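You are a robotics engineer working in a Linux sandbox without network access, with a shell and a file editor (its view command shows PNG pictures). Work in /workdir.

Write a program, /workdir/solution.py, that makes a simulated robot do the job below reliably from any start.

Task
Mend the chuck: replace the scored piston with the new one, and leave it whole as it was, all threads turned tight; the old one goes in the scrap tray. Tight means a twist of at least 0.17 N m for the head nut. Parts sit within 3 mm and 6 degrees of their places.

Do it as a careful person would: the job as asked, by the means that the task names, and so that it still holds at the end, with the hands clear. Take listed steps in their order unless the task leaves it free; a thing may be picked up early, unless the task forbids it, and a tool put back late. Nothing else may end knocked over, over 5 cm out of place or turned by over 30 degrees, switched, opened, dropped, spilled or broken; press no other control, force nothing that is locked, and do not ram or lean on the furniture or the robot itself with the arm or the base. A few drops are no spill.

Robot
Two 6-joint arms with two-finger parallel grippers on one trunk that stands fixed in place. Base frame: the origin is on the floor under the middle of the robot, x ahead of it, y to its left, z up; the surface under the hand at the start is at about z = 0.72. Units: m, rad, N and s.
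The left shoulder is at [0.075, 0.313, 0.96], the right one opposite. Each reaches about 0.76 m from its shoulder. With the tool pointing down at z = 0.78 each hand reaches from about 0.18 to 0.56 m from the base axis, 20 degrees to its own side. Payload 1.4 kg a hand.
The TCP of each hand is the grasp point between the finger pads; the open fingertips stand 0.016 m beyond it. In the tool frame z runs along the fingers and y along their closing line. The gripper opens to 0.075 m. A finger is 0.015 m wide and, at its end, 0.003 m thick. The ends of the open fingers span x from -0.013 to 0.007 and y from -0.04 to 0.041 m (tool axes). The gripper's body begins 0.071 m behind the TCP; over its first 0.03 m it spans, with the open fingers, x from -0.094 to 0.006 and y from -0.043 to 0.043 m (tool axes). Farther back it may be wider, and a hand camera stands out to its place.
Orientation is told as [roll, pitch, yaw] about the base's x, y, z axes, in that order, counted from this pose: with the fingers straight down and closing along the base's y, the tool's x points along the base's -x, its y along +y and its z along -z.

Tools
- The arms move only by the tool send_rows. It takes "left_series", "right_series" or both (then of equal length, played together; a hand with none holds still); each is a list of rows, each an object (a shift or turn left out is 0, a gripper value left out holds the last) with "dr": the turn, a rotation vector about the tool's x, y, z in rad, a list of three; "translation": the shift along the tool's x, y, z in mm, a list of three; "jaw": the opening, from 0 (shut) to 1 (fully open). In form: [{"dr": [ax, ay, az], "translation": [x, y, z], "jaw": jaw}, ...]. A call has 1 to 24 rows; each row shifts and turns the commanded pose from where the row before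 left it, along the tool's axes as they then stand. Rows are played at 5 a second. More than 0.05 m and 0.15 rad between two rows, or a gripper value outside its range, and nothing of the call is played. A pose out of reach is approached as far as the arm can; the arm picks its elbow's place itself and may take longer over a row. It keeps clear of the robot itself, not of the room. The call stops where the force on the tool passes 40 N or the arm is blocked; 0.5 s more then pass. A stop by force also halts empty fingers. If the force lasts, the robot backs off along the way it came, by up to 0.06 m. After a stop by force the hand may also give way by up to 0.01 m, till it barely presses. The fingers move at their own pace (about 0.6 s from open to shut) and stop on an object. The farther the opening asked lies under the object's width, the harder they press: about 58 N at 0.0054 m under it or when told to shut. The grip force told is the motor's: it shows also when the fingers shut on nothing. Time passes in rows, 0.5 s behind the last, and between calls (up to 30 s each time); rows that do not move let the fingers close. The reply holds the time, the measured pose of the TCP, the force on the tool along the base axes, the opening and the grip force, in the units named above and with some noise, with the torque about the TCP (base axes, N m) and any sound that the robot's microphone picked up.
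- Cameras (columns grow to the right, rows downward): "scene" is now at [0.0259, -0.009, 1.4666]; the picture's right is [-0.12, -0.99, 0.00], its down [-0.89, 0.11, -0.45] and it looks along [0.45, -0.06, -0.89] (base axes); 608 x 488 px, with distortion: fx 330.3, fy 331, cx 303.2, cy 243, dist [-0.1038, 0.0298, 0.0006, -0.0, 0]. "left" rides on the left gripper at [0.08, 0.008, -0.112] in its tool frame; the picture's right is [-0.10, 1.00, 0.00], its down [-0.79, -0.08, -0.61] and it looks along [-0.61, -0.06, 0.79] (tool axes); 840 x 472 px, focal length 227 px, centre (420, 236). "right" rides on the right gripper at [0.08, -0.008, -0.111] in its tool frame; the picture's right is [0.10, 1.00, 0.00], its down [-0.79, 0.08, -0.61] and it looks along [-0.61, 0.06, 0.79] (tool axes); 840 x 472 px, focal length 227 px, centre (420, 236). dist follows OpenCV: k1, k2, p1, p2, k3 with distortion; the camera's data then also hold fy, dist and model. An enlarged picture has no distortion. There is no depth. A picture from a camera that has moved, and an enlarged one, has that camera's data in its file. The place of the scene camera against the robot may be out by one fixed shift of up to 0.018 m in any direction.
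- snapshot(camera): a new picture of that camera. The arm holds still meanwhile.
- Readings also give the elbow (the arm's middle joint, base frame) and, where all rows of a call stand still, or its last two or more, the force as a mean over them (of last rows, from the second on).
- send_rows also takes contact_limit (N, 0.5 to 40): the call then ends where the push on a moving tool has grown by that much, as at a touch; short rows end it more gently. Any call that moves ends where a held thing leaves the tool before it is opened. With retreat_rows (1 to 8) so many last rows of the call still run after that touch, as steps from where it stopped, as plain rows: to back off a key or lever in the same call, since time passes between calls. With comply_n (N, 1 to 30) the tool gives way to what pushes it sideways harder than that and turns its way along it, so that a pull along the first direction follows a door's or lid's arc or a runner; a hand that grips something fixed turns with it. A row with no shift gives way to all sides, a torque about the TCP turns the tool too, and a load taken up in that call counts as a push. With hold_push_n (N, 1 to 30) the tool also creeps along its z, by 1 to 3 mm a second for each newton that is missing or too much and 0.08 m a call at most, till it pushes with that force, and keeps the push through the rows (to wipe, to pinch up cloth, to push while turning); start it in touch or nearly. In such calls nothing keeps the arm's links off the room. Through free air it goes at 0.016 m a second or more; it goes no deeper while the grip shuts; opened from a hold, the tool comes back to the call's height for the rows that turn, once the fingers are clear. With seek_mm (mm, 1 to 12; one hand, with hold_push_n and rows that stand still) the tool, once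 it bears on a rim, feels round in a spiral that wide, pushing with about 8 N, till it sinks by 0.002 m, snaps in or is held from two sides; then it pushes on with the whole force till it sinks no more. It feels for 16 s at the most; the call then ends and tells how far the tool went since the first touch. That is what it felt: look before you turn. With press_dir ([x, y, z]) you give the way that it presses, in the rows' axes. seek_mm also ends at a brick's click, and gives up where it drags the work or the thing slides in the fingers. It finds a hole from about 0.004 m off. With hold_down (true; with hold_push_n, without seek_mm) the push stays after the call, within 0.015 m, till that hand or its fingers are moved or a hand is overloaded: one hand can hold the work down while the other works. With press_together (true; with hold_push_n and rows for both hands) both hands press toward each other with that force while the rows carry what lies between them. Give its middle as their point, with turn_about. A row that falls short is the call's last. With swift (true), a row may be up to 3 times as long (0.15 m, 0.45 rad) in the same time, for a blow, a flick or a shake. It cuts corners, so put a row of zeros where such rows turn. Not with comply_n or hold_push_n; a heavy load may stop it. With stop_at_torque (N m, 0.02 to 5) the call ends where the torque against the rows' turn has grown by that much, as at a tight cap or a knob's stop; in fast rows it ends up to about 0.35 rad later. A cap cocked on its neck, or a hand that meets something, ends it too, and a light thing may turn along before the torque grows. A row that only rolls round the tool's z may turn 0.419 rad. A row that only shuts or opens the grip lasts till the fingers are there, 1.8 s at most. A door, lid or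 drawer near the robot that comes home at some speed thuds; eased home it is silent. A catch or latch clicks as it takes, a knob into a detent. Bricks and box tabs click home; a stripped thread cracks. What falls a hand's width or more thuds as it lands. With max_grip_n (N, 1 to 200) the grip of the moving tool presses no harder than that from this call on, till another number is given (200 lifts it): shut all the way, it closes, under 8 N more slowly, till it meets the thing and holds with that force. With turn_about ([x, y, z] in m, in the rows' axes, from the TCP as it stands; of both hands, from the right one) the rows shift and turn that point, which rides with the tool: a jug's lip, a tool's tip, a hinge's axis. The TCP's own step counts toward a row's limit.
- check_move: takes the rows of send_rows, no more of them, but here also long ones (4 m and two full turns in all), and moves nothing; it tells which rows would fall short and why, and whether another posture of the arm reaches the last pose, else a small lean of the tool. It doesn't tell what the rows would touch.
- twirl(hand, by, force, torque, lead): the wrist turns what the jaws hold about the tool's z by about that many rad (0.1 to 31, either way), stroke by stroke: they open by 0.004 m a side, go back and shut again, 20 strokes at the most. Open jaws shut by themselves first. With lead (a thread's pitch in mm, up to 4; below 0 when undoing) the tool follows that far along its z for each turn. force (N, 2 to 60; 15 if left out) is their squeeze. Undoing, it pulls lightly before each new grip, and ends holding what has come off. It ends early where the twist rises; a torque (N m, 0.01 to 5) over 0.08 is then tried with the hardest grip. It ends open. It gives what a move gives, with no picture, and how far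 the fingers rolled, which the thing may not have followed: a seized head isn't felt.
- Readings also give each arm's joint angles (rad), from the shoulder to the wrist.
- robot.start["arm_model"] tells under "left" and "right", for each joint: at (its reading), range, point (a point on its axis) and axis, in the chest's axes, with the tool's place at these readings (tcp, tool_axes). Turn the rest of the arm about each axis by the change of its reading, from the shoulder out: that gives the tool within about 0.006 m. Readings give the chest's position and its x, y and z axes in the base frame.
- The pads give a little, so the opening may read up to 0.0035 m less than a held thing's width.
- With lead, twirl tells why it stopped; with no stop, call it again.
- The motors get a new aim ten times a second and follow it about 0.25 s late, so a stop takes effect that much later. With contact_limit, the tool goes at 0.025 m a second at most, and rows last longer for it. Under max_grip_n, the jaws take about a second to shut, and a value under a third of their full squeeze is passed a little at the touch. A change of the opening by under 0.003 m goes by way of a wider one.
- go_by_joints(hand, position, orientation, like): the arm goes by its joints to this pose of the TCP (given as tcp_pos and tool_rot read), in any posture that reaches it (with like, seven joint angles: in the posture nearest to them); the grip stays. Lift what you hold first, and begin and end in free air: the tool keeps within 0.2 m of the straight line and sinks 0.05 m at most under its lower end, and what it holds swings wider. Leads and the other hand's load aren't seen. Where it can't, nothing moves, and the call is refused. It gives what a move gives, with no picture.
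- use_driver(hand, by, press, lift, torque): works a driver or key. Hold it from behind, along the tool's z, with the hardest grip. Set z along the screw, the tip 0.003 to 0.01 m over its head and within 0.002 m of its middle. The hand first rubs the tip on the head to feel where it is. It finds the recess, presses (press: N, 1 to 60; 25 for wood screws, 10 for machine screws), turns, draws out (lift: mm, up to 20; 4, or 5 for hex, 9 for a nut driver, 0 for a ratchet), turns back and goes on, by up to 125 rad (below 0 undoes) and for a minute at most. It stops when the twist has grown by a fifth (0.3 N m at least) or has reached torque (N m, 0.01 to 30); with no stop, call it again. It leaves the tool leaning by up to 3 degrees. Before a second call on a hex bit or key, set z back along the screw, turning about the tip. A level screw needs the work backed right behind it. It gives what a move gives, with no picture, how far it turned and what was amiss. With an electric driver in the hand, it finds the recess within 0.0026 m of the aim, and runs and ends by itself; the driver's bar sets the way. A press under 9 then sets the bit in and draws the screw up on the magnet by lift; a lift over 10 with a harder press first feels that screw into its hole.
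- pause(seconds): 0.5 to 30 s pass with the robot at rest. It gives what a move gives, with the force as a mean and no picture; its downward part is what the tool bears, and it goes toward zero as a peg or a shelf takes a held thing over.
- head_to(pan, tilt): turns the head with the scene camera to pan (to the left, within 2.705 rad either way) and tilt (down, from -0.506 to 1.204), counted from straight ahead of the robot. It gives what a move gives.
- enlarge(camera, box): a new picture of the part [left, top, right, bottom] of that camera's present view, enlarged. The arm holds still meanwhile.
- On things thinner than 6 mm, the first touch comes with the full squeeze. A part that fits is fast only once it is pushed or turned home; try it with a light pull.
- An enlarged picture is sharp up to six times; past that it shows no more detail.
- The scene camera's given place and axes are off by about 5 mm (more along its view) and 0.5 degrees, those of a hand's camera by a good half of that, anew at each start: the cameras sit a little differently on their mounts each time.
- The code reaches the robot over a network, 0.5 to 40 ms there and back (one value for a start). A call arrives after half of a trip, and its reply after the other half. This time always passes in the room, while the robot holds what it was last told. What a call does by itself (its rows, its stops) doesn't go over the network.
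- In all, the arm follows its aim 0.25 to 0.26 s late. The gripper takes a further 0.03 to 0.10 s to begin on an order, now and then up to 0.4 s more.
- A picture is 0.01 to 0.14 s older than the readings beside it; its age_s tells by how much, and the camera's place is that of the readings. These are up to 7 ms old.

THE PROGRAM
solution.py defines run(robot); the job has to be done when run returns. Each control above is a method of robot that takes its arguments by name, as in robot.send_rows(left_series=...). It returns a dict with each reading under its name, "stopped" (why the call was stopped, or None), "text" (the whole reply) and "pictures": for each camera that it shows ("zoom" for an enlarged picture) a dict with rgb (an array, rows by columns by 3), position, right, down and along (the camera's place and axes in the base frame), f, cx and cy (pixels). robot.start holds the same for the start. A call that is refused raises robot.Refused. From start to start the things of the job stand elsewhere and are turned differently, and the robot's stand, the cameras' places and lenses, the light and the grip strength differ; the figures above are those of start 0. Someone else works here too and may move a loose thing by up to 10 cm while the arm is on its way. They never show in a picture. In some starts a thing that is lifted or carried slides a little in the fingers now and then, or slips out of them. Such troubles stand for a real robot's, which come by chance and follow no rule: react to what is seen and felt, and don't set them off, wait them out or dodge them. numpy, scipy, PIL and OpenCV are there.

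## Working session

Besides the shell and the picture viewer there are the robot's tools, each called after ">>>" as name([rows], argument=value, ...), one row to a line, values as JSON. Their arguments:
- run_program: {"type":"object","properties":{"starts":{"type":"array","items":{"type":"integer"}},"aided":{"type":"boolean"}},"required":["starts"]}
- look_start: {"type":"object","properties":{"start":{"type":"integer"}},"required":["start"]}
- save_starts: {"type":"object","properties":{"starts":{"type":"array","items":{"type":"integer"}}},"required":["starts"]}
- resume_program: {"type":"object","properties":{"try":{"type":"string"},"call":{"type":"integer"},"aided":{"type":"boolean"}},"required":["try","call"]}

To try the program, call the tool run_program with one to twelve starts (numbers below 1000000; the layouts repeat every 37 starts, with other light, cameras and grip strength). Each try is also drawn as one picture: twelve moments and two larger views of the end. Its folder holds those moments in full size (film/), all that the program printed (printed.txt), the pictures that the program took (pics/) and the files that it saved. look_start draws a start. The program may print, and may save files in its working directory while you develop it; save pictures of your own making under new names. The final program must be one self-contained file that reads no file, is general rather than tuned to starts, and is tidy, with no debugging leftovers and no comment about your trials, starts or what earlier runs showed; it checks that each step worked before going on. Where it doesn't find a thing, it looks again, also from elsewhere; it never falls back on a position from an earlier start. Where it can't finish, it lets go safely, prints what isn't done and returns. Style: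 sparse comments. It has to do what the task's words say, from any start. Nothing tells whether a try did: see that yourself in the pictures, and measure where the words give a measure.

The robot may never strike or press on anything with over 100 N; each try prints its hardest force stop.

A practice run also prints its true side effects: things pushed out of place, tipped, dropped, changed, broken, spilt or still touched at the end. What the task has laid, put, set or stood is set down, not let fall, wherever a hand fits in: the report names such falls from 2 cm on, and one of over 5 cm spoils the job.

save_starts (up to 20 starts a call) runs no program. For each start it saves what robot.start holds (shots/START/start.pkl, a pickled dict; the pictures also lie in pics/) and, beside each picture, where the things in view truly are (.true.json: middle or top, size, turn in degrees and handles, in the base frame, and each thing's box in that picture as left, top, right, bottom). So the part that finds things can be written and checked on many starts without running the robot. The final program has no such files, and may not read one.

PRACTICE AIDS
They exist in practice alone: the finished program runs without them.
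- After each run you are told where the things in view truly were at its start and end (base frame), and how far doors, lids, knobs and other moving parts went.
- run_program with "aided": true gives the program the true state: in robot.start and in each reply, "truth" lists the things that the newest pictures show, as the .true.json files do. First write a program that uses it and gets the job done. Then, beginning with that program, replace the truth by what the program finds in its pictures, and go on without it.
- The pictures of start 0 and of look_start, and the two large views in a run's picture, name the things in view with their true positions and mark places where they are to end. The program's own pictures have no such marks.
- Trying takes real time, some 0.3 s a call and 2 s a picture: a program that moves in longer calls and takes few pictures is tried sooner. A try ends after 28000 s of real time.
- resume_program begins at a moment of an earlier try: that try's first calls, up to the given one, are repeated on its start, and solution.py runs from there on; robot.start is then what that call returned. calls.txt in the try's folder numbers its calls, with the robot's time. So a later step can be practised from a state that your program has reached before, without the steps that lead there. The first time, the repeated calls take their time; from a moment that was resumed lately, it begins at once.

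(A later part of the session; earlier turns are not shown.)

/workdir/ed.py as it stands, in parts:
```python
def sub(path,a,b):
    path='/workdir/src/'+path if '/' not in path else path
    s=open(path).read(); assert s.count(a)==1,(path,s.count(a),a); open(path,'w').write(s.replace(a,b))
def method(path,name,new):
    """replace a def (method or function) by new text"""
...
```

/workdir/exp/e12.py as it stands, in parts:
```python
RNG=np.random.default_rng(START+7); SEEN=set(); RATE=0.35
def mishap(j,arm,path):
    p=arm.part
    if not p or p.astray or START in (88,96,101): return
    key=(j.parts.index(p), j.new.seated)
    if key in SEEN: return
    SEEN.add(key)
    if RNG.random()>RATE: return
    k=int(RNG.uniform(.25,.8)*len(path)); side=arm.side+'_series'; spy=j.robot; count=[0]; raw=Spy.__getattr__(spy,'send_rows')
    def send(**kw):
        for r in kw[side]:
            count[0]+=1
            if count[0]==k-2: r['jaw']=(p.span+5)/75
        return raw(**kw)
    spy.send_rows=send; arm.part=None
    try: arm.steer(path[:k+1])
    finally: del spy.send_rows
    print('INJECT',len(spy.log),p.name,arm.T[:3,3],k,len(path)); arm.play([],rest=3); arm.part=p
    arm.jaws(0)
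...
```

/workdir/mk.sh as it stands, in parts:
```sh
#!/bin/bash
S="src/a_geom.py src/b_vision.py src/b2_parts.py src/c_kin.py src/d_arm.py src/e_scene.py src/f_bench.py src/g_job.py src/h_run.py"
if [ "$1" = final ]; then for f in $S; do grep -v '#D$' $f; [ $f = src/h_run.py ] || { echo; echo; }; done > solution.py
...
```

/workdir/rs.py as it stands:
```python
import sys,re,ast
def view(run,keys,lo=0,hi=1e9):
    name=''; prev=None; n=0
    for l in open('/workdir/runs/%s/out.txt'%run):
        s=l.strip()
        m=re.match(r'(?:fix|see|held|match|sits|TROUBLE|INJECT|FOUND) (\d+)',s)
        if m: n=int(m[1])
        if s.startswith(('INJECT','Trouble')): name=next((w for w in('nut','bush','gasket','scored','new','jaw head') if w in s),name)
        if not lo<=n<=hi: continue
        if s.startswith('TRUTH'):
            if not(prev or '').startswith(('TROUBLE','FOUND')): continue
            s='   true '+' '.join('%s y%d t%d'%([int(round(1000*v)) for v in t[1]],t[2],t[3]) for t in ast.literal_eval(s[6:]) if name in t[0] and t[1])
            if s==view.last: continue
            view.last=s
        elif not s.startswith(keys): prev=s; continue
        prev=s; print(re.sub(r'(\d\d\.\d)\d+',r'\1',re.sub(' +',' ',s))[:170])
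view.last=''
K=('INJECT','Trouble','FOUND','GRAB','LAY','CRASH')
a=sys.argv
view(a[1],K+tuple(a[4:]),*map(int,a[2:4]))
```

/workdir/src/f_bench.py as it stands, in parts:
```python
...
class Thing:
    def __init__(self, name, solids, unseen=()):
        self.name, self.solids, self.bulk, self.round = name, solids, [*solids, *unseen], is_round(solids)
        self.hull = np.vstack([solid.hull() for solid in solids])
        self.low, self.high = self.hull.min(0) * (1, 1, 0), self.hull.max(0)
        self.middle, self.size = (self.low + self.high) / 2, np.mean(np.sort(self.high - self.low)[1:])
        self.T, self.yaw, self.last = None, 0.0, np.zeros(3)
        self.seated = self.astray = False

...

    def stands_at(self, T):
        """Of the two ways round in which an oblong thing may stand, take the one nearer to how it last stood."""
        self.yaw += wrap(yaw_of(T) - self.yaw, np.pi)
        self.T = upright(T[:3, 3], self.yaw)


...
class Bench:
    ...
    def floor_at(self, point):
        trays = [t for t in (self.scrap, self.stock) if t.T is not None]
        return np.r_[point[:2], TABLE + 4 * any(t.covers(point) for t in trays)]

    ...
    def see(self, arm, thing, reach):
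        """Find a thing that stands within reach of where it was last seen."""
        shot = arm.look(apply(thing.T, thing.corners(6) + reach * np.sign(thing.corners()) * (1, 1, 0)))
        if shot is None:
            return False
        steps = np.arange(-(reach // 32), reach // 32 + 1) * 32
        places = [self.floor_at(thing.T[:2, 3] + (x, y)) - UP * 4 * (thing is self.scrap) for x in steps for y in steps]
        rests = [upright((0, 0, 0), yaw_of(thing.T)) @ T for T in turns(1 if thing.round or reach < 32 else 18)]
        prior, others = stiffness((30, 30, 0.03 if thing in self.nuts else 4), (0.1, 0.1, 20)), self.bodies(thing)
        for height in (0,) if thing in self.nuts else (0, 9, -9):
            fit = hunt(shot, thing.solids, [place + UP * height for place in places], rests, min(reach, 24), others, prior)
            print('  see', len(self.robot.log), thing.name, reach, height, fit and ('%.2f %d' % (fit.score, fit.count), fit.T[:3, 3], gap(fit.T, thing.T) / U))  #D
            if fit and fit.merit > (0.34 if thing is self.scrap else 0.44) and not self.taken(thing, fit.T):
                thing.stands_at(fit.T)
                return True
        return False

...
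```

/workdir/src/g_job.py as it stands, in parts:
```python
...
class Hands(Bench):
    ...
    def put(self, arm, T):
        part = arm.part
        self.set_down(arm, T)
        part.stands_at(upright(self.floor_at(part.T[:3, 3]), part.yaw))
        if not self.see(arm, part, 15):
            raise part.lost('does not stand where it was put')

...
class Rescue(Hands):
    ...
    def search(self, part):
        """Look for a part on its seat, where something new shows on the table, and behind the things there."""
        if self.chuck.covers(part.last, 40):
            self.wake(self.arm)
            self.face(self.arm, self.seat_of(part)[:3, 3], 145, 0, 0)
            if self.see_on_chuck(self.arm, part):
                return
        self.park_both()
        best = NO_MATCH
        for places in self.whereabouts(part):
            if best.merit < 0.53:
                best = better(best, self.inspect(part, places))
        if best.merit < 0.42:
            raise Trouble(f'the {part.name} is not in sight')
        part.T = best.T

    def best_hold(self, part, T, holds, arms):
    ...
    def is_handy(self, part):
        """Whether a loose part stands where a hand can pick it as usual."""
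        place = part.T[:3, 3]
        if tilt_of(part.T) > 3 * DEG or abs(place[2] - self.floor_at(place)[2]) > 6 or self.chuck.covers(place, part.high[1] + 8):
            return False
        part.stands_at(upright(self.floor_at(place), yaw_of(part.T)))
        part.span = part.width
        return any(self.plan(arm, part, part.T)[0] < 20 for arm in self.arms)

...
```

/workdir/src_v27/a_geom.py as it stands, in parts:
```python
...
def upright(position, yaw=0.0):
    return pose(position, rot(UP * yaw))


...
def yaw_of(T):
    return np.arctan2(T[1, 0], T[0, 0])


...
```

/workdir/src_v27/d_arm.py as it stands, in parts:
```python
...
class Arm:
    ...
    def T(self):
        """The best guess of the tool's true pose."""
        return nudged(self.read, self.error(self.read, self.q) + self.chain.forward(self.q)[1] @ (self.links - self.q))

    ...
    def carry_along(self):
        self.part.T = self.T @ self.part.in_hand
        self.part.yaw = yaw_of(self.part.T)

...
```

View /tmp/m.png

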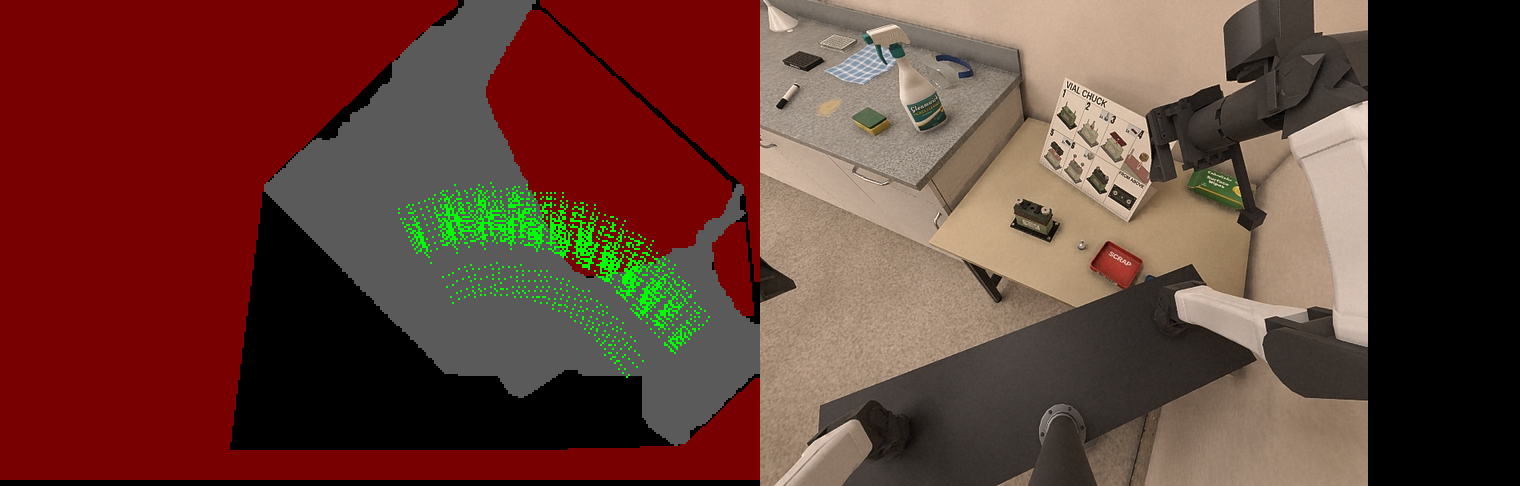

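>>> run_program(starts=[129,130,131,134,136,140,141,142,143,144,145,149])

```text
start 129: the program ran to its end; ended at 858 s after 607 calls; force stops 0; side effects: none; picture: runs/031_start129/film.png
truly, at the start (base frame, m): new piston middle [0.443, -0.093, 0.742], turned 167.0 degrees; head gasket middle [0.485, 0.228, 0.788], turned -90.0 degrees; jaw head middle [0.485, 0.228, 0.808], turned -90.0 degrees; head nut middle [0.485, 0.273, 0.826], turned -90.0 degrees; head nut middle [0.485, 0.183, 0.826], turned -90.0 degrees; scrap tray top [0.565, -0.222, 0.724], turned -90.0 degrees; blue piston tray middle [0.415, -0.222, 0.725], turned -90.0 degrees; spray bottle middle [0.6, 0.65, 1.035], turned -20.0 degrees; scrap tray middle [0.565, -0.222, 0.732], turned -90.0 degrees
truly, at the end (base frame, m): new piston middle [0.485, 0.228, 0.788], turned -158.0 degrees; head gasket middle [0.485, 0.228, 0.788], turned -90.0 degrees; jaw head middle [0.484, 0.228, 0.808], turned -90.0 degrees; head nut middle [0.485, 0.273, 0.826], turned -21.0 degrees; head nut middle [0.485, 0.183, 0.826], turned -19.0 degrees; scored piston middle [0.568, -0.222, 0.746], turned -163.0 degrees; scrap tray top [0.565, -0.222, 0.724], turned -90.0 degrees; blue piston tray middle [0.415, -0.222, 0.725], turned -90.0 degrees
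DONE [] 0 troubles

start 130: the program ran to its end; ended at 1064 s after 770 calls; force stops 0; side effects: none; picture: runs/031_start130/film.png
truly, at the start (base frame, m): new piston middle [0.354, -0.234, 0.742], turned -80.0 degrees; head gasket middle [0.504, -0.111, 0.788], turned -135.0 degrees; jaw head middle [0.504, -0.111, 0.808], turned -135.0 degrees; head nut middle [0.536, -0.079, 0.826], turned -135.0 degrees; head nut middle [0.472, -0.143, 0.826], turned -135.0 degrees; scrap tray top [0.243, -0.486, 0.724], turned -135.0 degrees; blue piston tray middle [0.136, -0.38, 0.725], turned -135.0 degrees; scrap tray middle [0.243, -0.486, 0.732], turned -135.0 degrees; leaflet middle [0.625, -0.47, 0.853], turned -136.0 degrees
truly, at the end (base frame, m): new piston middle [0.504, -0.111, 0.788], turned -70.0 degrees; head gasket middle [0.504, -0.111, 0.788], turned -135.0 degrees; jaw head middle [0.503, -0.111, 0.808], turned -135.0 degrees; head nut middle [0.536, -0.079, 0.826], turned -93.0 degrees; head nut middle [0.472, -0.143, 0.826], turned 16.0 degrees; scored piston middle [0.247, -0.492, 0.746], turned 117.0 degrees; scrap tray top [0.243, -0.486, 0.724], turned -135.0 degrees; blue piston tray middle [0.136, -0.38, 0.725], turned -135.0 degrees; scrap tray middle [0.243, -0.486, 0.732], turned -135.0 degrees
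DONE [] 0 troubles

start 131: the program ran to its end; ended at 805 s after 569 calls; force stops 0; side effects: none; picture: runs/031_start131/film.png
truly, at the start (base frame, m): new piston middle [0.464, -0.17, 0.742], turned -157.0 degrees; head gasket middle [0.385, 0.178, 0.788], turned -90.0 degrees; jaw head middle [0.385, 0.178, 0.808], turned -90.0 degrees; head nut middle [0.385, 0.223, 0.826], turned -90.0 degrees; head nut middle [0.385, 0.133, 0.826], turned -90.0 degrees; scrap tray top [0.335, 0.033, 0.724], turned -24.0 degrees; scrap tray middle [0.335, 0.033, 0.732], turned -24.0 degrees; blue piston tray middle [0.315, -0.272, 0.725], turned -90.0 degrees; spray bottle middle [0.5, 0.6, 1.035], turned -20.0 degrees; leaflet middle [0.679, -0.014, 0.853], turned -87.0 degrees
truly, at the end (base frame, m): new piston middle [0.385, 0.178, 0.788], turned -128.0 degrees; head gasket middle [0.385, 0.178, 0.788], turned -90.0 degrees; jaw head middle [0.385, 0.178, 0.808], turned -90.0 degrees; head nut middle [0.385, 0.223, 0.826], turned 42.0 degrees; head nut middle [0.385, 0.133, 0.826], turned 43.0 degrees; scored piston middle [0.337, 0.032, 0.746], turned -114.0 degrees; scrap tray top [0.335, 0.033, 0.724], turned -24.0 degrees; spray bottle middle [0.5, 0.6, 1.035], turned -20.0 degrees; blue piston tray middle [0.315, -0.272, 0.725], turned -90.0 degrees
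truly, parts that move: drawer slides from 0 (shut) to 475 (open) mm: 0 at the start, 0 to 0 on the way, 0 at the end
DONE [] 0 troubles

start 134: the program ran to its end; ended at 1365 s after 1051 calls; force stops 0; side effects: none; picture: runs/031_start134/film.png
truly, at the start (base frame, m): new piston middle [0.507, -0.12, 0.742], turned 132.0 degrees; head gasket middle [0.535, 0.078, 0.788], turned -90.0 degrees; jaw head middle [0.535, 0.078, 0.808], turned -90.0 degrees; head nut middle [0.535, 0.123, 0.826], turned -90.0 degrees; head nut middle [0.535, 0.033, 0.826], turned -90.0 degrees; scrap tray top [0.619, -0.103, 0.724], turned 169.0 degrees; blue piston tray middle [0.465, -0.372, 0.725], turned -90.0 degrees; scrap tray middle [0.619, -0.103, 0.732], turned 169.0 degrees
truly, at the end (base frame, m): new piston middle [0.535, 0.077, 0.788], turned 150.0 degrees; head gasket middle [0.535, 0.077, 0.788], turned -90.0 degrees; jaw head middle [0.535, 0.078, 0.808], turned -90.0 degrees; head nut middle [0.535, 0.123, 0.826], turned -127.0 degrees; head nut middle [0.535, 0.033, 0.826], turned -24.0 degrees; scored piston middle [0.62, -0.101, 0.746], turned -121.0 degrees; scrap tray top [0.619, -0.103, 0.724], turned 169.0 degrees; spray bottle trigger middle [0.616, 0.512, 1.125], turned to -0.0 degrees (shut 0.0, open 20.0)
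truly, parts that move: spray bottle trigger turns from 0 (shut) to 20 (open) degrees: -0 at the start, -0 to -0 on the way, -0 at the end; drawer slides from 0 (shut) to 475 (open) mm: 0 at the start, 0 to 0 on the way, 0 at the end
DONE [] 1 troubles

start 136: the program ran to its end; ended at 890 s after 598 calls; force stops 0; side effects: none; picture: runs/031_start136/film.png
truly, at the start (base frame, m): new piston middle [0.506, -0.081, 0.742], turned -16.0 degrees; head gasket middle [0.485, 0.128, 0.788], turned -90.0 degrees; jaw head middle [0.485, 0.128, 0.808], turned -90.0 degrees; head nut middle [0.485, 0.173, 0.826], turned -90.0 degrees; head nut middle [0.485, 0.083, 0.826], turned -90.0 degrees; scrap tray top [0.565, -0.322, 0.724], turned -90.0 degrees; blue piston tray middle [0.415, -0.322, 0.725], turned -90.0 degrees
truly, at the end (base frame, m): new piston middle [0.485, 0.128, 0.788], turned 3.0 degrees; head gasket middle [0.485, 0.127, 0.788], turned -90.0 degrees; jaw head middle [0.485, 0.129, 0.808], turned -91.0 degrees; head nut middle [0.485, 0.173, 0.826], turned -20.0 degrees; head nut middle [0.485, 0.083, 0.826], turned -139.0 degrees; scored piston middle [0.57, -0.323, 0.746], turned -166.0 degrees; scrap tray top [0.565, -0.322, 0.724], turned -90.0 degrees; spray bottle trigger middle [0.566, 0.562, 1.125], turned to -0.0 degrees (shut 0.0, open 20.0); spray bottle middle [0.6, 0.55, 1.035], turned -20.0 degrees; blue piston tray middle [0.415, -0.322, 0.725], turned -90.0 degrees
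truly, parts that move: spray bottle trigger turns from 0 (shut) to 20 (open) degrees: -0 at the start, -0 to -0 on the way, -0 at the end
DONE [] 0 troubles

start 140: the program ran to its end; ended at 813 s after 565 calls; force stops 0; side effects: none; picture: runs/031_start140/film.png
truly, at the start (base frame, m): new piston middle [0.369, -0.152, 0.742], turned 154.0 degrees; head gasket middle [0.385, 0.178, 0.788], turned -90.0 degrees; jaw head middle [0.385, 0.178, 0.808], turned -90.0 degrees; head nut middle [0.385, 0.223, 0.826], turned -90.0 degrees; head nut middle [0.385, 0.133, 0.826], turned -90.0 degrees; scored piston middle [0.385, 0.178, 0.788], turned -90.0 degrees; scrap tray top [0.422, 0.017, 0.724], turned -101.0 degrees; scrap tray middle [0.422, 0.017, 0.732], turned -101.0 degrees; blue piston tray middle [0.315, -0.272, 0.725], turned -90.0 degrees; leaflet middle [0.666, 0.09, 0.853], turned -77.0 degrees; spray bottle middle [0.5, 0.6, 1.035], turned -20.0 degrees; spray bottle trigger middle [0.466, 0.612, 1.125], turned to -0.0 degrees (shut 0.0, open 20.0)
truly, at the end (base frame, m): new piston middle [0.385, 0.177, 0.788], turned -171.0 degrees; head gasket middle [0.385, 0.178, 0.788], turned -90.0 degrees; jaw head middle [0.385, 0.178, 0.808], turned -91.0 degrees; head nut middle [0.385, 0.223, 0.826], turned -21.0 degrees; head nut middle [0.385, 0.133, 0.826], turned 39.0 degrees; scored piston middle [0.425, 0.018, 0.746], turned -108.0 degrees; scrap tray top [0.422, 0.017, 0.724], turned -101.0 degrees; spray bottle middle [0.5, 0.6, 1.035], turned -20.0 degrees; blue piston tray middle [0.315, -0.272, 0.725], turned -90.0 degrees
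truly, parts that move: spray bottle trigger turns from 0 (shut) to 20 (open) degrees: -0 at the start, -0 to -0 on the way, -0 at the end; drawer slides from 0 (shut) to 475 (open) mm: 0 at the start, 0 to 0 on the way, 0 at the end
DONE [] 0 troubles

start 141: the program ran to its end; ended at 820 s after 567 calls; force stops 0; side effects: none; picture: runs/031_start141/film.png
truly, at the start (base frame, m): new piston middle [0.468, -0.235, 0.746], turned -115.0 degrees; head gasket middle [0.385, 0.178, 0.788], turned -90.0 degrees; jaw head middle [0.385, 0.178, 0.808], turned -90.0 degrees; head nut middle [0.385, 0.223, 0.826], turned -90.0 degrees; head nut middle [0.385, 0.133, 0.826], turned -90.0 degrees; scrap tray top [0.423, -0.085, 0.724], turned -96.0 degrees; scrap tray middle [0.423, -0.085, 0.732], turned -96.0 degrees; blue piston tray middle [0.44, -0.266, 0.725], turned -75.0 degrees; leaflet middle [0.686, 0.107, 0.853], turned -94.0 degrees; spray bottle middle [0.5, 0.6, 1.035], turned -20.0 degrees
truly, at the end (base frame, m): new piston middle [0.385, 0.178, 0.788], turned -81.0 degrees; head gasket middle [0.385, 0.178, 0.788], turned -90.0 degrees; jaw head middle [0.385, 0.178, 0.808], turned -90.0 degrees; head nut middle [0.385, 0.223, 0.826], turned 39.0 degrees; head nut middle [0.385, 0.133, 0.826], turned 64.0 degrees; scored piston middle [0.428, -0.089, 0.746], turned -116.0 degrees; scrap tray top [0.424, -0.086, 0.724], turned -96.0 degrees; spray bottle middle [0.5, 0.6, 1.035], turned -20.0 degrees
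truly, parts that move: drawer slides from 0 (shut) to 475 (open) mm: 0 at the start, 0 to 0 on the way, 0 at the end
DONE [] 0 troubles

start 142: the program ran to its end; ended at 848 s after 622 calls; force stops 0; side effects: none; picture: runs/031_start142/film.png
truly, at the start (base frame, m): new piston middle [0.278, 0.02, 0.742], turned 136.0 degrees; head gasket middle [0.435, 0.228, 0.788], turned -90.0 degrees; jaw head middle [0.435, 0.228, 0.808], turned -90.0 degrees; head nut middle [0.435, 0.273, 0.826], turned -90.0 degrees; head nut middle [0.435, 0.183, 0.826], turned -90.0 degrees; scrap tray top [0.515, -0.222, 0.724], turned -90.0 degrees; blue piston tray middle [0.365, -0.222, 0.725], turned -90.0 degrees; spray bottle middle [0.55, 0.65, 1.035], turned -20.0 degrees; sponge middle [0.47, 0.82, 0.916]; scrap tray middle [0.515, -0.222, 0.732], turned -90.0 degrees
truly, at the end (base frame, m): new piston middle [0.435, 0.228, 0.788], turned -164.0 degrees; head gasket middle [0.435, 0.229, 0.788], turned -90.0 degrees; jaw head middle [0.435, 0.228, 0.808], turned -90.0 degrees; head nut middle [0.435, 0.273, 0.826], turned -17.0 degrees; head nut middle [0.435, 0.183, 0.826], turned -22.0 degrees; scored piston middle [0.517, -0.222, 0.746], turned -159.0 degrees; scrap tray top [0.515, -0.222, 0.724], turned -90.0 degrees; blue piston tray middle [0.365, -0.222, 0.725], turned -90.0 degrees
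DONE [] 0 troubles

start 143: the program ran to its end; ended at 839 s after 587 calls; force stops 0; side effects: none; picture: runs/031_start143/film.png
truly, at the start (base frame, m): new piston middle [0.531, -0.163, 0.742], turned -97.0 degrees; head gasket middle [0.485, 0.228, 0.788], turned -90.0 degrees; jaw head middle [0.485, 0.228, 0.808], turned -90.0 degrees; head nut middle [0.485, 0.273, 0.826], turned -90.0 degrees; head nut middle [0.485, 0.183, 0.826], turned -90.0 degrees; scrap tray top [0.541, -0.029, 0.724], turned 151.0 degrees; blue piston tray middle [0.415, -0.222, 0.725], turned -90.0 degrees; scrap tray middle [0.541, -0.029, 0.732], turned 151.0 degrees; spray bottle trigger middle [0.566, 0.662, 1.125], turned to -0.0 degrees (shut 0.0, open 20.0); spray bottle middle [0.6, 0.65, 1.035], turned -20.0 degrees; sponge middle [0.52, 0.82, 0.916]
truly, at the end (base frame, m): new piston middle [0.485, 0.228, 0.788], turned -64.0 degrees; head gasket middle [0.484, 0.228, 0.788], turned -90.0 degrees; jaw head middle [0.485, 0.228, 0.808], turned -90.0 degrees; head nut middle [0.485, 0.273, 0.826], turned -18.0 degrees; head nut middle [0.485, 0.183, 0.826], turned -19.0 degrees; scored piston middle [0.54, -0.029, 0.746], turned -74.0 degrees; scrap tray top [0.542, -0.03, 0.724], turned 151.0 degrees
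truly, parts that move: spray bottle trigger turns from 0 (shut) to 20 (open) degrees: -0 at the start, -0 to -0 on the way, -0 at the end
DONE [] 0 troubles

start 144: the program ran to its end; ended at 968 s after 652 calls; force stops 0; side effects: none; picture: runs/031_start144/film.png
truly, at the start (base frame, m): new piston middle [0.559, -0.177, 0.742], turned 38.0 degrees; head gasket middle [0.435, 0.178, 0.788], turned -90.0 degrees; jaw head middle [0.435, 0.178, 0.808], turned -90.0 degrees; head nut middle [0.435, 0.223, 0.826], turned -90.0 degrees; head nut middle [0.435, 0.133, 0.826], turned -90.0 degrees; scrap tray top [0.391, -0.082, 0.724], turned -91.0 degrees; scrap tray middle [0.391, -0.082, 0.732], turned -91.0 degrees; blue piston tray middle [0.365, -0.272, 0.725], turned -90.0 degrees; spray bottle middle [0.55, 0.6, 1.035], turned -20.0 degrees; spray bottle trigger middle [0.516, 0.612, 1.125], turned to -0.0 degrees (shut 0.0, open 20.0)
truly, at the end (base frame, m): new piston middle [0.434, 0.178, 0.788], turned 99.0 degrees; head gasket middle [0.435, 0.178, 0.788], turned -90.0 degrees; jaw head middle [0.435, 0.178, 0.808], turned -90.0 degrees; head nut middle [0.435, 0.223, 0.826], turned -17.0 degrees; head nut middle [0.435, 0.133, 0.826], turned -53.0 degrees; scored piston middle [0.396, -0.086, 0.746], turned -122.0 degrees; scrap tray top [0.392, -0.083, 0.724], turned -91.0 degrees; spray bottle trigger middle [0.516, 0.612, 1.125], turned to -0.0 degrees (shut 0.0, open 20.0); blue piston tray middle [0.365, -0.272, 0.725], turned -90.0 degrees; spray bottle middle [0.55, 0.6, 1.035], turned -20.0 degrees
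truly, parts that move: spray bottle trigger turns from 0 (shut) to 20 (open) degrees: -0 at the start, -0 to -0 on the way, -0 at the end
DONE [] 1 troubles

start 145: the program ran to its end; ended at 882 s after 666 calls; force stops 0; side effects: none; picture: runs/031_start145/film.png
truly, at the start (base frame, m): new piston middle [0.583, -0.04, 0.742], turned 66.0 degrees; head gasket middle [0.485, 0.228, 0.788], turned -90.0 degrees; jaw head middle [0.485, 0.228, 0.808], turned -90.0 degrees; head nut middle [0.485, 0.273, 0.826], turned -90.0 degrees; head nut middle [0.485, 0.183, 0.826], turned -90.0 degrees; scrap tray top [0.565, -0.222, 0.724], turned -90.0 degrees; blue piston tray middle [0.415, -0.222, 0.725], turned -90.0 degrees; spray bottle trigger middle [0.566, 0.662, 1.125], turned to -0.0 degrees (shut 0.0, open 20.0); spray bottle middle [0.6, 0.65, 1.035], turned -20.0 degrees; scrap tray middle [0.565, -0.222, 0.732], turned -90.0 degrees
truly, at the end (base frame, m): new piston middle [0.485, 0.228, 0.788], turned 88.0 degrees; head gasket middle [0.484, 0.228, 0.788], turned -90.0 degrees; jaw head middle [0.485, 0.228, 0.808], turned -90.0 degrees; head nut middle [0.485, 0.273, 0.826], turned -18.0 degrees; head nut middle [0.485, 0.183, 0.826], turned -16.0 degrees; scored piston middle [0.57, -0.223, 0.746], turned -161.0 degrees; scrap tray top [0.565, -0.222, 0.724], turned -90.0 degrees; blue piston tray middle [0.415, -0.222, 0.725], turned -90.0 degrees
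truly, parts that move: spray bottle trigger turns from 0 (shut) to 20 (open) degrees: -0 at the start, -0 to -0 on the way, -0 at the end
DONE [] 0 troubles

start 149: the program ran to its end; ended at 1038 s after 760 calls; force stops 0; side effects: none; picture: runs/031_start149/film.png
truly, at the start (base frame, m): new piston middle [0.372, -0.225, 0.742], turned -68.0 degrees; head gasket middle [0.504, -0.111, 0.788], turned -135.0 degrees; jaw head middle [0.504, -0.111, 0.808], turned -135.0 degrees; head nut middle [0.536, -0.079, 0.826], turned -135.0 degrees; head nut middle [0.472, -0.143, 0.826], turned -135.0 degrees; scrap tray top [0.273, -0.297, 0.724], turned -146.0 degrees; scrap tray middle [0.273, -0.297, 0.732], turned -146.0 degrees; blue piston tray middle [0.136, -0.38, 0.725], turned -135.0 degrees; leaflet middle [0.634, -0.396, 0.853], turned -153.0 degrees
truly, at the end (base frame, m): new piston middle [0.505, -0.111, 0.788], turned -56.0 degrees; head gasket middle [0.505, -0.111, 0.788], turned -135.0 degrees; jaw head middle [0.503, -0.111, 0.808], turned -135.0 degrees; head nut middle [0.536, -0.079, 0.826], turned -66.0 degrees; head nut middle [0.472, -0.143, 0.826], turned -60.0 degrees; scored piston middle [0.271, -0.299, 0.746], turned 123.0 degrees; scrap tray top [0.273, -0.297, 0.724], turned -146.0 degrees; scrap tray middle [0.273, -0.297, 0.732], turned -146.0 degrees; blue piston tray middle [0.136, -0.38, 0.725], turned -135.0 degrees
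DONE [] 0 troubles
```

```bash
cd /workdir; cp -r src src_v31; for s in 134 144; do python3 rs.py 031_start$s; grep -B6 -A8 "^Trouble" runs/031_start$s/out.txt | grep -v TRUTH | cut -c1-190; done; grep -h TWIST runs/031*/out.txt | awk '{print $(NF-3),$(NF-2),$(NF-1)}' | tr '\n' ';'; grep -h "#" runs/03[01]*/out.txt | sed 's/.*\[/[/' | sort | uniq -c
```

```text
Trouble: something is in the way of the left hand.
 true 
635 on stud 6.0 T [527.7  25.1 844.4] aim-read [ -4.2   0.6 -15.2   0.3   2.7   0. ] F [ 2.8 -3.8  4.2] M [ 0.05  0.11 -0.08] w 23.4 55
636 started 5.2 T [534.1  37.1 843.7] aim-read [ -2.9   6.5 -19.1   1.8   2.5   0.3] F [ 5.9 -1.3  4.3] M [ 0.05 -0.05 -0.03] w 23.2 55
637 pulled 0.9 T [534.5  36.8 844.6] aim-read [ 4.4 -2.1 14.7 -0.5 -0.9  0.1] F [-16.3   3.4  -4.3] M [-0.26 -0.2   0.05] w 23.2 55
SWEEP [ 40.  -89.7  36.3]
762 BLOCKED [ 1.49 -0.3   5.5  -0.21 -0.19  0.03] T [530.   24.8 849.8] aim-read [ 3.8 -2.9  1.3 -0.  -0.2 -0.2] F [-2.7  2.3 -0.7] M [-0.04  0.03 -0.01] w 43.8 0
Trouble: something is in the way of the left hand.
TROUBLE 762
SWEEP [ 40.  -89.7  36.3]
  fix 806 0.70 834 [-0.08 -0.16 -0.35  0.11  0.16 -0.56]
  TWIST 832 0.1 [0.   0.01 0.14 0.17 0.13 0.11 0.11 0.17 0.21 0.25 0.21 0.34 0.29 0.27 0.26 0.23 0.29 0.35 0.3  0.38 0.35 0.34 0.39 0.44 0.44] -3.7279260072893483
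  fix 836 0.69 628 [1.7  1.67 0.14 0.22 0.12 0.63]
  sits 837 head nut 0.60 107 [-0.69  0.73  0.78 -0.02 -0.03  0.  ]
Done: fit the head nut
Trouble: the left hand cannot hold the gasket there.
 true 
GRAB gasket cost 4.0 left 48 z axis [-0. -0.73 -0.68] y axis [ 1. -0. 0.] lay 0
GRAB gasket cost 3.6 left 48 z axis [-0. -0.73 -0.68] y axis [ 1. -0. -0.] lay 0
LAY gasket 0 cpu 50
FOUND 361 gasket [336.2 198.9 722.5] 0.004741754838359211
  travel left [335. 199. 759.] level 840.0 clash 0 20
  fix 327 0.68 512 [-0.59 -0.62 -0.22  0.04 -0.2  -0.1 ]
  see 328 gasket 20 0 ('0.16 200', array([345.13, 209.47, 720.38]), array([ 9.71, 10.52,  0.38, -0.02,  0.  , -0.25]))
  see 328 gasket 20 9 ('0.15 198', array([345.23, 209.51, 720.37]), array([ 9.81, 10.57,  0.37, -0.02,  0.  , -0.45]))
  see 328 gasket 20 -9 ('0.10 211', array([346.41, 197.46, 706.54]), array([ 10.99,  -1.49, -13.46,   0.01,  -0.  ,  -1.1 ]))
  see 329 gasket 110 0 ('0.79 202', array([364.54, 209.3 , 719.59]), array([29.12, 10.36, -0.41, -0.05,  0.  , -0.08]))
Trouble: the left hand cannot hold the gasket there.
TROUBLE 329
GRAB gasket cost 4.0 left 48 z axis [-0.   -0.73 -0.68] y axis [ 1. -0.  0.] lay 0
  travel left [365. 260. 769.] level 840.0 clash 0 19
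  fix 332 0.58 262 [ 0.52  2.32 -1.41 -0.07 -0.92 -0.23]
  match 333 gasket 1 1 0.63 144 [364.7  209.55 722.44] tilt 0 False cpu 49
GRAB gasket cost 3.6 left 48 z axis [-0.   -0.73 -0.68] y axis [ 1. -0. -0.] lay 0
  held 340 gasket 0.50 101 [-1.3  0.4 -0.7  0.5 -0.3 -1.3] 0.50 101 [-0.6  0.3 -1.7  0.6 -0.2 -1. ]
0.39 0.42 0.45];0.38 0.44 0.43];0.42 0.39 0.45];0.36 0.43 0.57];0.42 0.48 0.46];0.48 0.41 0.46];0.39 0.44 0.44];0.34 0.45 0.45];0.4 0.45 0.49];0.48 0.42 0.45];0.42 0.5 0.46];0.39 0.43 0.49];0.37 0.52 0.42];0.4 0.48 0.46];0.38 0.48 0.48];0.36 0.42 0.44];0.4 0.46 0.45];0.38 0.43 0.44];0.38 0.44 0.48];0.41 0.42 0.42];0.43 0.37 0.47];0.34 0.43 0.45];0.36 0.44 0.43];0.37 0.42 0.45];      2 ['stopped in row 10 (left hand): the held thing left the tool; the commanded pose is now the measured one']
      1 ['stopped in row 9 (left hand): the held thing left the tool; the commanded pose is now the measured one']
```

View /workdir/runs/031_start144/film.png

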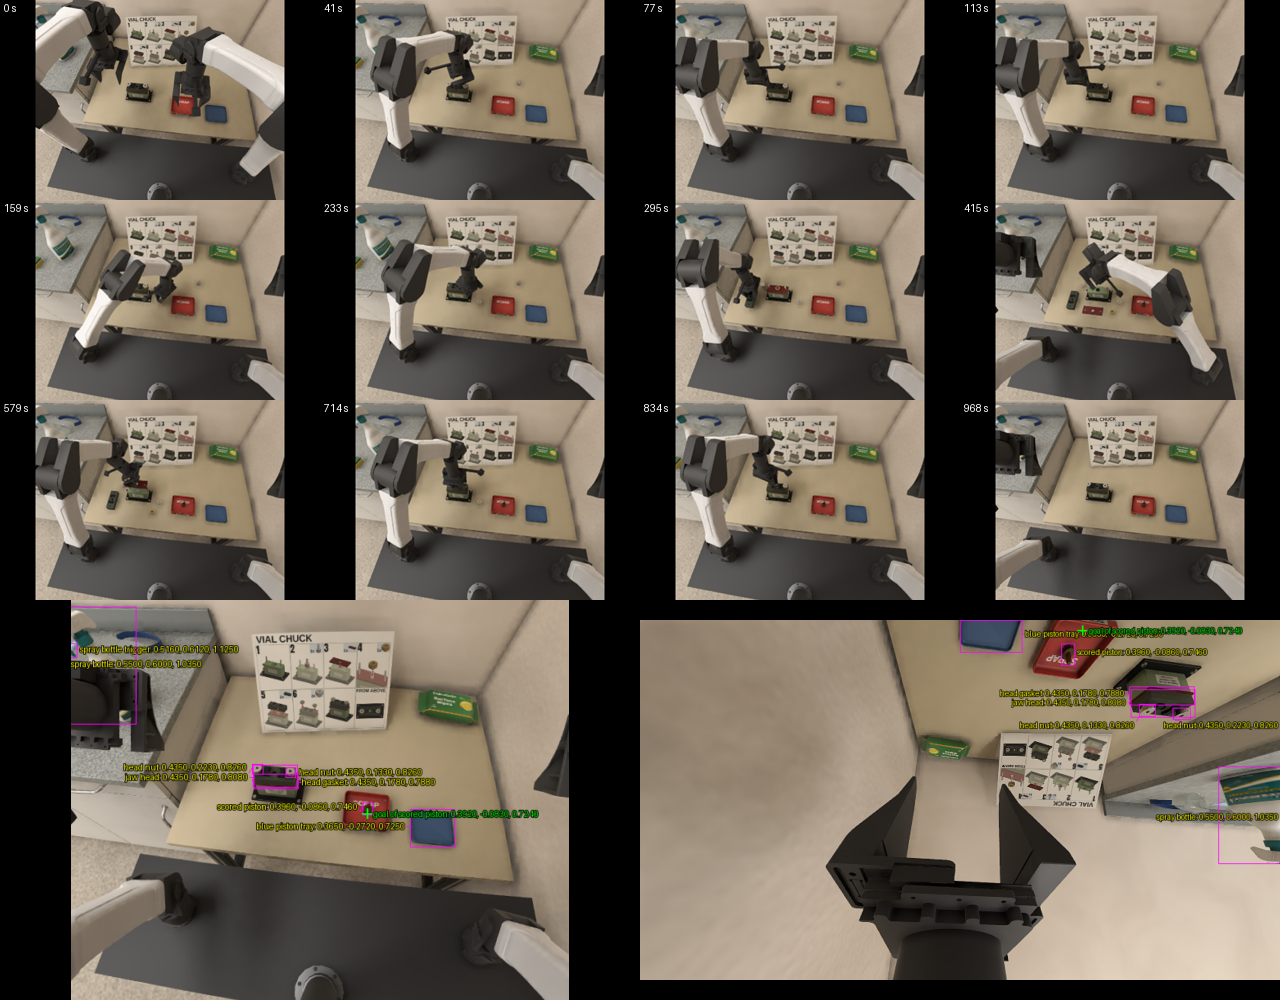

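```bash
cd /workdir && grep -n "\.yaw\b\|stands_at" src/*.py | cut -c1-170; cat > /tmp/e.py <<'E'
exec(open('ed.py').read())
sub('src/f_bench.py',"self.T, self.yaw, self.last = None, 0.0, np.zeros(3)","self.T, self.axis, self.last = None, np.zeros(3), np.zeros(3)")
method('src/f_bench.py','stands_at','''
    def lies_at(self, T):
        """Of the two ways round in which an oblong thing may lie, take the one nearer to how it last lay."""
        self.T = T @ upright((0, 0, 0), np.pi * (T[:3, 0] @ self.axis < 0))
        self.axis = self.T[:3, 0]
''')
sub('src/f_bench.py',"thing.stands_at(fit.T)","thing.lies_at(upright(fit.T[:3, 3], yaw_of(fit.T)))")
sub('src/d_arm.py',"self.part.yaw = yaw_of(self.part.T)","self.part.axis = self.part.T[:3, 0]")
sub('src/g_job.py',"part.stands_at(upright(self.floor_at(part.T[:3, 3]), part.yaw))","part.lies_at(upright(self.floor_at(part.T[:3, 3]), yaw_of(part.T)))")
sub('src/g_job.py',"part.stands_at(upright(self.floor_at(place), yaw_of(part.T)))","part.lies_at(upright(self.floor_at(place), yaw_of(part.T)))")
sub('src/g_job.py',"        part.T = best.T\n","        part.lies_at(best.T)\n")
E
python3 /tmp/e.py; sed -e 's/RATE=0.35/RATE=0.55/; s/if not p or p.astray or START in (88,96,101): return/if not p or p.astray or p.round: return/' exp/e12.py > exp/e16.py; ./mk.sh exp/e10.py && python3 first.py 030_start112 | tail -1 && bash mocks.sh 024_start0 030_start112; python3 t32.py 024_start0 | grep == | cut -c1-150; ./mk.sh exp/e16.py; cat src/a_geom.py src/e_scene.py
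```

```text
src/d_arm.py:143:        self.part.yaw = yaw_of(self.part.T)
src/f_bench.py:36:        self.T, self.yaw, self.last = None, 0.0, np.zeros(3)
src/f_bench.py:62:    def stands_at(self, T):
src/f_bench.py:64:        self.yaw += wrap(yaw_of(T) - self.yaw, np.pi)
src/f_bench.py:65:        self.T = upright(T[:3, 3], self.yaw)
src/f_bench.py:331:                thing.stands_at(fit.T)
src/g_job.py:252:        part.stands_at(upright(self.floor_at(part.T[:3, 3]), part.yaw))
src/g_job.py:429:        part.stands_at(upright(self.floor_at(place), yaw_of(part.T)))
OK [array([ 263.06,  320.89, 1136.41]), array([ 263.06, -321.11, 1136.41])]
024_start0 DONE 024_start0 607.6000000000003 troubles 0 oor 0 spots 7 clash 0 1 9 bring 2/5 2/6 0/5 1/6 0/5 0/5
030_start112 DONE 030_start112 767.9000000000235 troubles 0 oor 0 spots 7 clash 0 1 358 bring 0/5 2/6 0/5 3/6 1/5 2/5
== head nut (0, 180) [ -80.74 -126.16    0.  ] True cpu 17 t 101
== head nut (0, 90) [-82.76 112.65   0.  ] the head nut does not come to stand cpu 63 t 102
== head nut (0, 52) [-93.95 -84.86   0.  ] True cpu 9 t 23
== guide bush (0, 180) [-43.81 -97.93   0.  ] True cpu 10 t 73
== guide bush (0, 90) [-48.94 124.74   0.  ] True cpu 7 t 57
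== guide bush (0, 52) [-6.92 57.55  0.  ] True cpu 4 t 29
== new piston (0, 90) [-101.24   -4.25    0.  ] the new piston does not come to stand cpu 132 t 102
== new piston (0, 100) [ 70.37 101.87   0.  ] True cpu 3 t 31
== jaw head (0, 0) [ -85.88 -108.64    0.  ] True cpu 0 t 0
== jaw head (90, 0) [-97.5  -68.31   0.  ] True cpu 23 t 30
== jaw head (-90, 0) [ 91.17 -42.1    0.  ] the left hand does not reach its goal cpu 51 t 29
== jaw head (180, 0) [-114.51  -78.77    0.  ] True cpu 28 t 84
== gasket (0, 0) [ -32.99 -102.76    0.  ] True cpu 0 t 0
== gasket (180, 0) [-118.1   -16.17    0.  ] True cpu 4 t 31
from contextlib import suppress
from itertools import product
from types import SimpleNamespace

import cv2
import numpy as np
from scipy.spatial.transform import Rotation

# Lengths are in mm and poses are 4x4 matrices; the robot's metres are converted at its calls.
DOWN = np.diag([-1.0, 1.0, -1.0])
UP = np.array([0.0, 0.0, 1.0])
DEG = np.pi / 180


def rot(vector):
    return cv2.Rodrigues(np.array(vector, float))[0]


def rotvec(matrix):
    return Rotation.from_matrix(matrix).as_rotvec()


def pose(position=(0, 0, 0), axes=None):
    T = np.eye(4)
    T[:3, 3] = position
    if axes is not None:
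        T[:3, :3] = axes
    return T


def upright(position, yaw=0.0):
    return pose(position, rot(UP * yaw))


def inv(T):
    return pose(-T[:3, :3].T @ T[:3, 3], T[:3, :3].T)


def apply(T, points):
    return np.asarray(points, float) @ T[:3, :3].T + T[:3, 3]


def nudged(T, step):
    """T shifted by step[:3] and turned about its own origin by step[3:], in the outer axes."""
    return pose(T[:3, 3] + step[:3], rot(step[3:]) @ T[:3, :3])


def gap(A, B):
    """The step that nudges B to A."""
    return np.r_[A[:3, 3] - B[:3, 3], rotvec(A[:3, :3] @ B[:3, :3].T)]


def lever(arm):
    """Tells a step about one point as a step about another, which lies this far from it."""
    carry = np.eye(6)
    carry[:3, 3:] = np.cross(np.eye(3), arm).T
    return carry


def raised(T, height):
    return pose(T[:3, 3] + UP * height, T[:3, :3])


def backed(tool, distance):
    """The tool drawn off what it holds, as nearly upwards as its fingers allow."""
    return pose(tool[:3, 3] + level_about(tool[:3, 1])[:, 2] * distance, tool[:3, :3])


def level_about(y):
    """Axes with this y, and z as nearly up as it can be."""
    x = np.cross(y, UP) / norm(np.cross(y, UP))
    return np.c_[x, y, np.cross(x, y)]


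def norm(v):
    return np.linalg.norm(v, axis=-1)


def wrap(angle, period=2 * np.pi):
    return (angle + period / 2) % period - period / 2


def yaw_of(T):
    return np.arctan2(T[1, 0], T[0, 0])


def heading(tool):
    """The yaw of a hand, whatever its lean."""
    return np.arctan2(-tool[0, 1], tool[1, 1])


def tilt_of(T):
    return np.arccos(np.clip(T[2, 2], -1, 1))


def between(A, B, pace, spin):
    """Poses on the straight way from A to B, at most these mm and rad apart."""
    step = gap(B, A)
    n = int(max(norm(step[:3]) / pace, norm(step[3:]) / spin)) + 1
    return [nudged(A, step * (k + 1) / n) for k in range(n)]


def eased(path):
    """The same path with a gentle start and end, so that the soft arm does not swing."""
    n = len(path)
    at = np.convolve(np.clip(np.arange(-4, n + 4), 0, n - 1), np.ones(5) / 5, 'valid')
    return list(np.array([np.interp(at, np.arange(n), column) for column in np.transpose(path)]).T)
# ---------------------------------------------------------------- the table from above

CELL = 4.0
CORNER = np.array([0.0, -760.0])
GRID = CORNER + CELL * np.stack(np.mgrid[0:240, 0:380], -1)
ON_TABLE = stiffness((30, 30, 1.5), (0.2, 0.2, 20))
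NO_MATCH = SimpleNamespace(merit=0.0, T=None)


def grid_pixels(shot, height):
    return shot.project(np.dstack([GRID, np.full(GRID.shape[:2], TABLE + height)]))


def from_above(shot, mask, height=0.0):
    pixels = grid_pixels(shot, height)
    return (sample(mask.astype(np.float32), pixels) > 0.5) & shot.shows(pixels, 1)


def lookup(chart, points):
    at = np.clip(np.round((np.asarray(points)[..., :2] - CORNER) / CELL).astype(int), 0, np.array(chart.shape) - 1)
    return chart[at[..., 0], at[..., 1]]


def share(chart, size):
    return cv2.blur(chart.astype(np.float32), (int(size / CELL) | 1,) * 2)


def inset(chart):
    """For each cell of a region, how far it lies from the region's edge."""
    return CELL * cv2.distanceTransform(chart.astype(np.uint8), cv2.DIST_L2, 5)


def largest(mask, weight=None):
    labels = cv2.connectedComponents(mask.astype(np.uint8), connectivity=4)[1]
    sizes = np.bincount(labels.ravel(), (mask if weight is None else mask * weight).ravel())
    return mask & (labels == sizes.argmax())


def peaks(chart, apart, count):
    chart = chart.copy()
    for _ in range(count):
        at = GRID[np.unravel_index(chart.argmax(), chart.shape)]
        if chart.max() <= 0.02:
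            return
        chart[norm(GRID - at) < apart] = 0
        yield at


class Survey:
    """What a wide shot tells of the table: where its top is bare, and where things of some colour stand."""

    def __init__(self, shot, gaze):
        self.shot, self.gaze, soft = shot, gaze, shot.soft(0.7)
        pixels = np.stack(np.meshgrid(*map(np.arange, shot.size)), -1)
        level = shot.on_level(pixels, TABLE)
        ahead = (level[..., 0] > 220) & (norm(level[..., :2] - (330, 0)) < 380) & (shot.rays(pixels)[..., 2] < 0)
        self.calm = norm(np.concatenate(np.gradient(soft * (1, 0.5, 0.5), axis=(0, 1)), -1)) < 0.022
        light = soft[..., 0] > np.median(soft[ahead, 0] if ahead.any() else 0) - 0.5
        bare = largest(self.calm & light, ahead)
        self.tone = soft - (np.median(soft[bare & ahead], 0) if np.any(bare & ahead) else 0)
        bare = largest(bare & (abs(self.tone[..., 1]) < 0.09) & (abs(self.tone[..., 2] - 0.05) < 0.15), ahead)
        self.bare = from_above(shot, cv2.dilate(bare.astype(np.uint8), np.ones((3, 3), np.uint8)))
        top = np.zeros(self.bare.shape, np.uint8)
        if self.bare.any():
            cv2.fillConvexPoly(top, cv2.convexHull(np.argwhere(self.bare)[:, ::-1].astype(np.int32)), 1)
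        self.top = top > 0

    def cells(self, stuff, height):
        """Where something of this colour would stand, if it is that high."""
        light, red, yellow = np.moveaxis(self.tone, -1, 0)
        masks = {'black': (light < -0.5) & (abs(red) < 0.55) & (yellow > -0.8), 'red': red > 0.9, 'blue': (yellow < -0.8) & (red < -0.3)}
        return from_above(self.shot, masks[stuff], height)

    def places(self, stuff):
        """Likely places, the best first, of the dark chuck or of a red or blue tray."""
        height = {'black': 50, 'red': 15, 'blue': 6}[stuff]
        found = self.cells(stuff, height) & (inset(self.top) > height)
        return [np.r_[at, TABLE] for at in peaks(share(share(found, 90), 60) * share(self.bare, 220), 110, 4)]

    def news(self, earlier):
        """The cells at which something shows that an earlier survey did not."""
        now, then = (sample(survey.shot.tone, grid_pixels(survey.shot, 10)) for survey in (self, earlier))
        now -= cv2.GaussianBlur(np.clip(now - then, -0.2, 0.2), (0, 0), 10)
        change = now - np.clip(now, cv2.erode(then, None), cv2.dilate(then, None))
        return (norm(change * (1, 0.5, 0.5)) > 0.1) & ~from_above(self.shot, self.calm, 10)


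def turns(count, period=np.pi):
    return [upright((0, 0, 0), period * k / count) for k in range(count)]


def hunt(shot, solids, places, rests, reach, others=(), prior=ON_TABLE, grain=1.5):
    """The best fit of a body that lies in one of these ways, within reach of one of these places."""
    found = []
    for place in places:
        scale = shot.f / max(apply(inv(shot.T), place)[2], 50.0)
        for rest in rests:
            T = pose(place) @ rest
            outline = Outline(shot, solids, T, others)
            if len(outline.points) >= 25:
                shifts, scores = outline.scan(shot, reach * scale, max(2, int(grain * scale)))
                middle = apply(T, outline.points.mean(0))
                there = shot.on_level(shot.project(middle) + shifts[scores.argmax()], middle[2])
                found.append((scores.max(), pose(there - middle) @ T))
    found.sort(key=lambda item: -item[0])
    fits = [Fit([shot], solids, T, prior, others, slack=1.5 * grain) for _, T in found[:6]]
    fits = [Fit([shot], solids, fit.T, prior, others) for fit in fits]
    return max(fits, key=lambda fit: fit.merit, default=None)


def agreed(shots, solids, poses, reach, others):
    """Of these poses, each slid on its level to where it suits all shots together, the best few."""
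    grain, found = max(1.5, reach / 17), []
    moves = np.pad(lattice(reach, grain), ((0, 0), (0, 1)))
    for T in poses:
        total, count = np.zeros(len(moves)), 30
        for shot in shots:
            outline = Outline(shot, solids, T, others)
            if len(outline.points):
                middle = apply(T, outline.points.mean(0))
                stride = max(2, int(grain * shot.f / apply(inv(shot.T), middle)[2]))
                total += len(outline.points) * outline.scores(shot, shot.project(middle + moves) - shot.project(middle), stride)
                count += len(outline.points)
        found.append((total.max() / count, pose(moves[total.argmax()]) @ T))
    return [T for _, T in sorted(found, key=lambda item: -item[0])[:5]]


def better(*fits):
    return max(fits, key=lambda fit: fit.merit)
```

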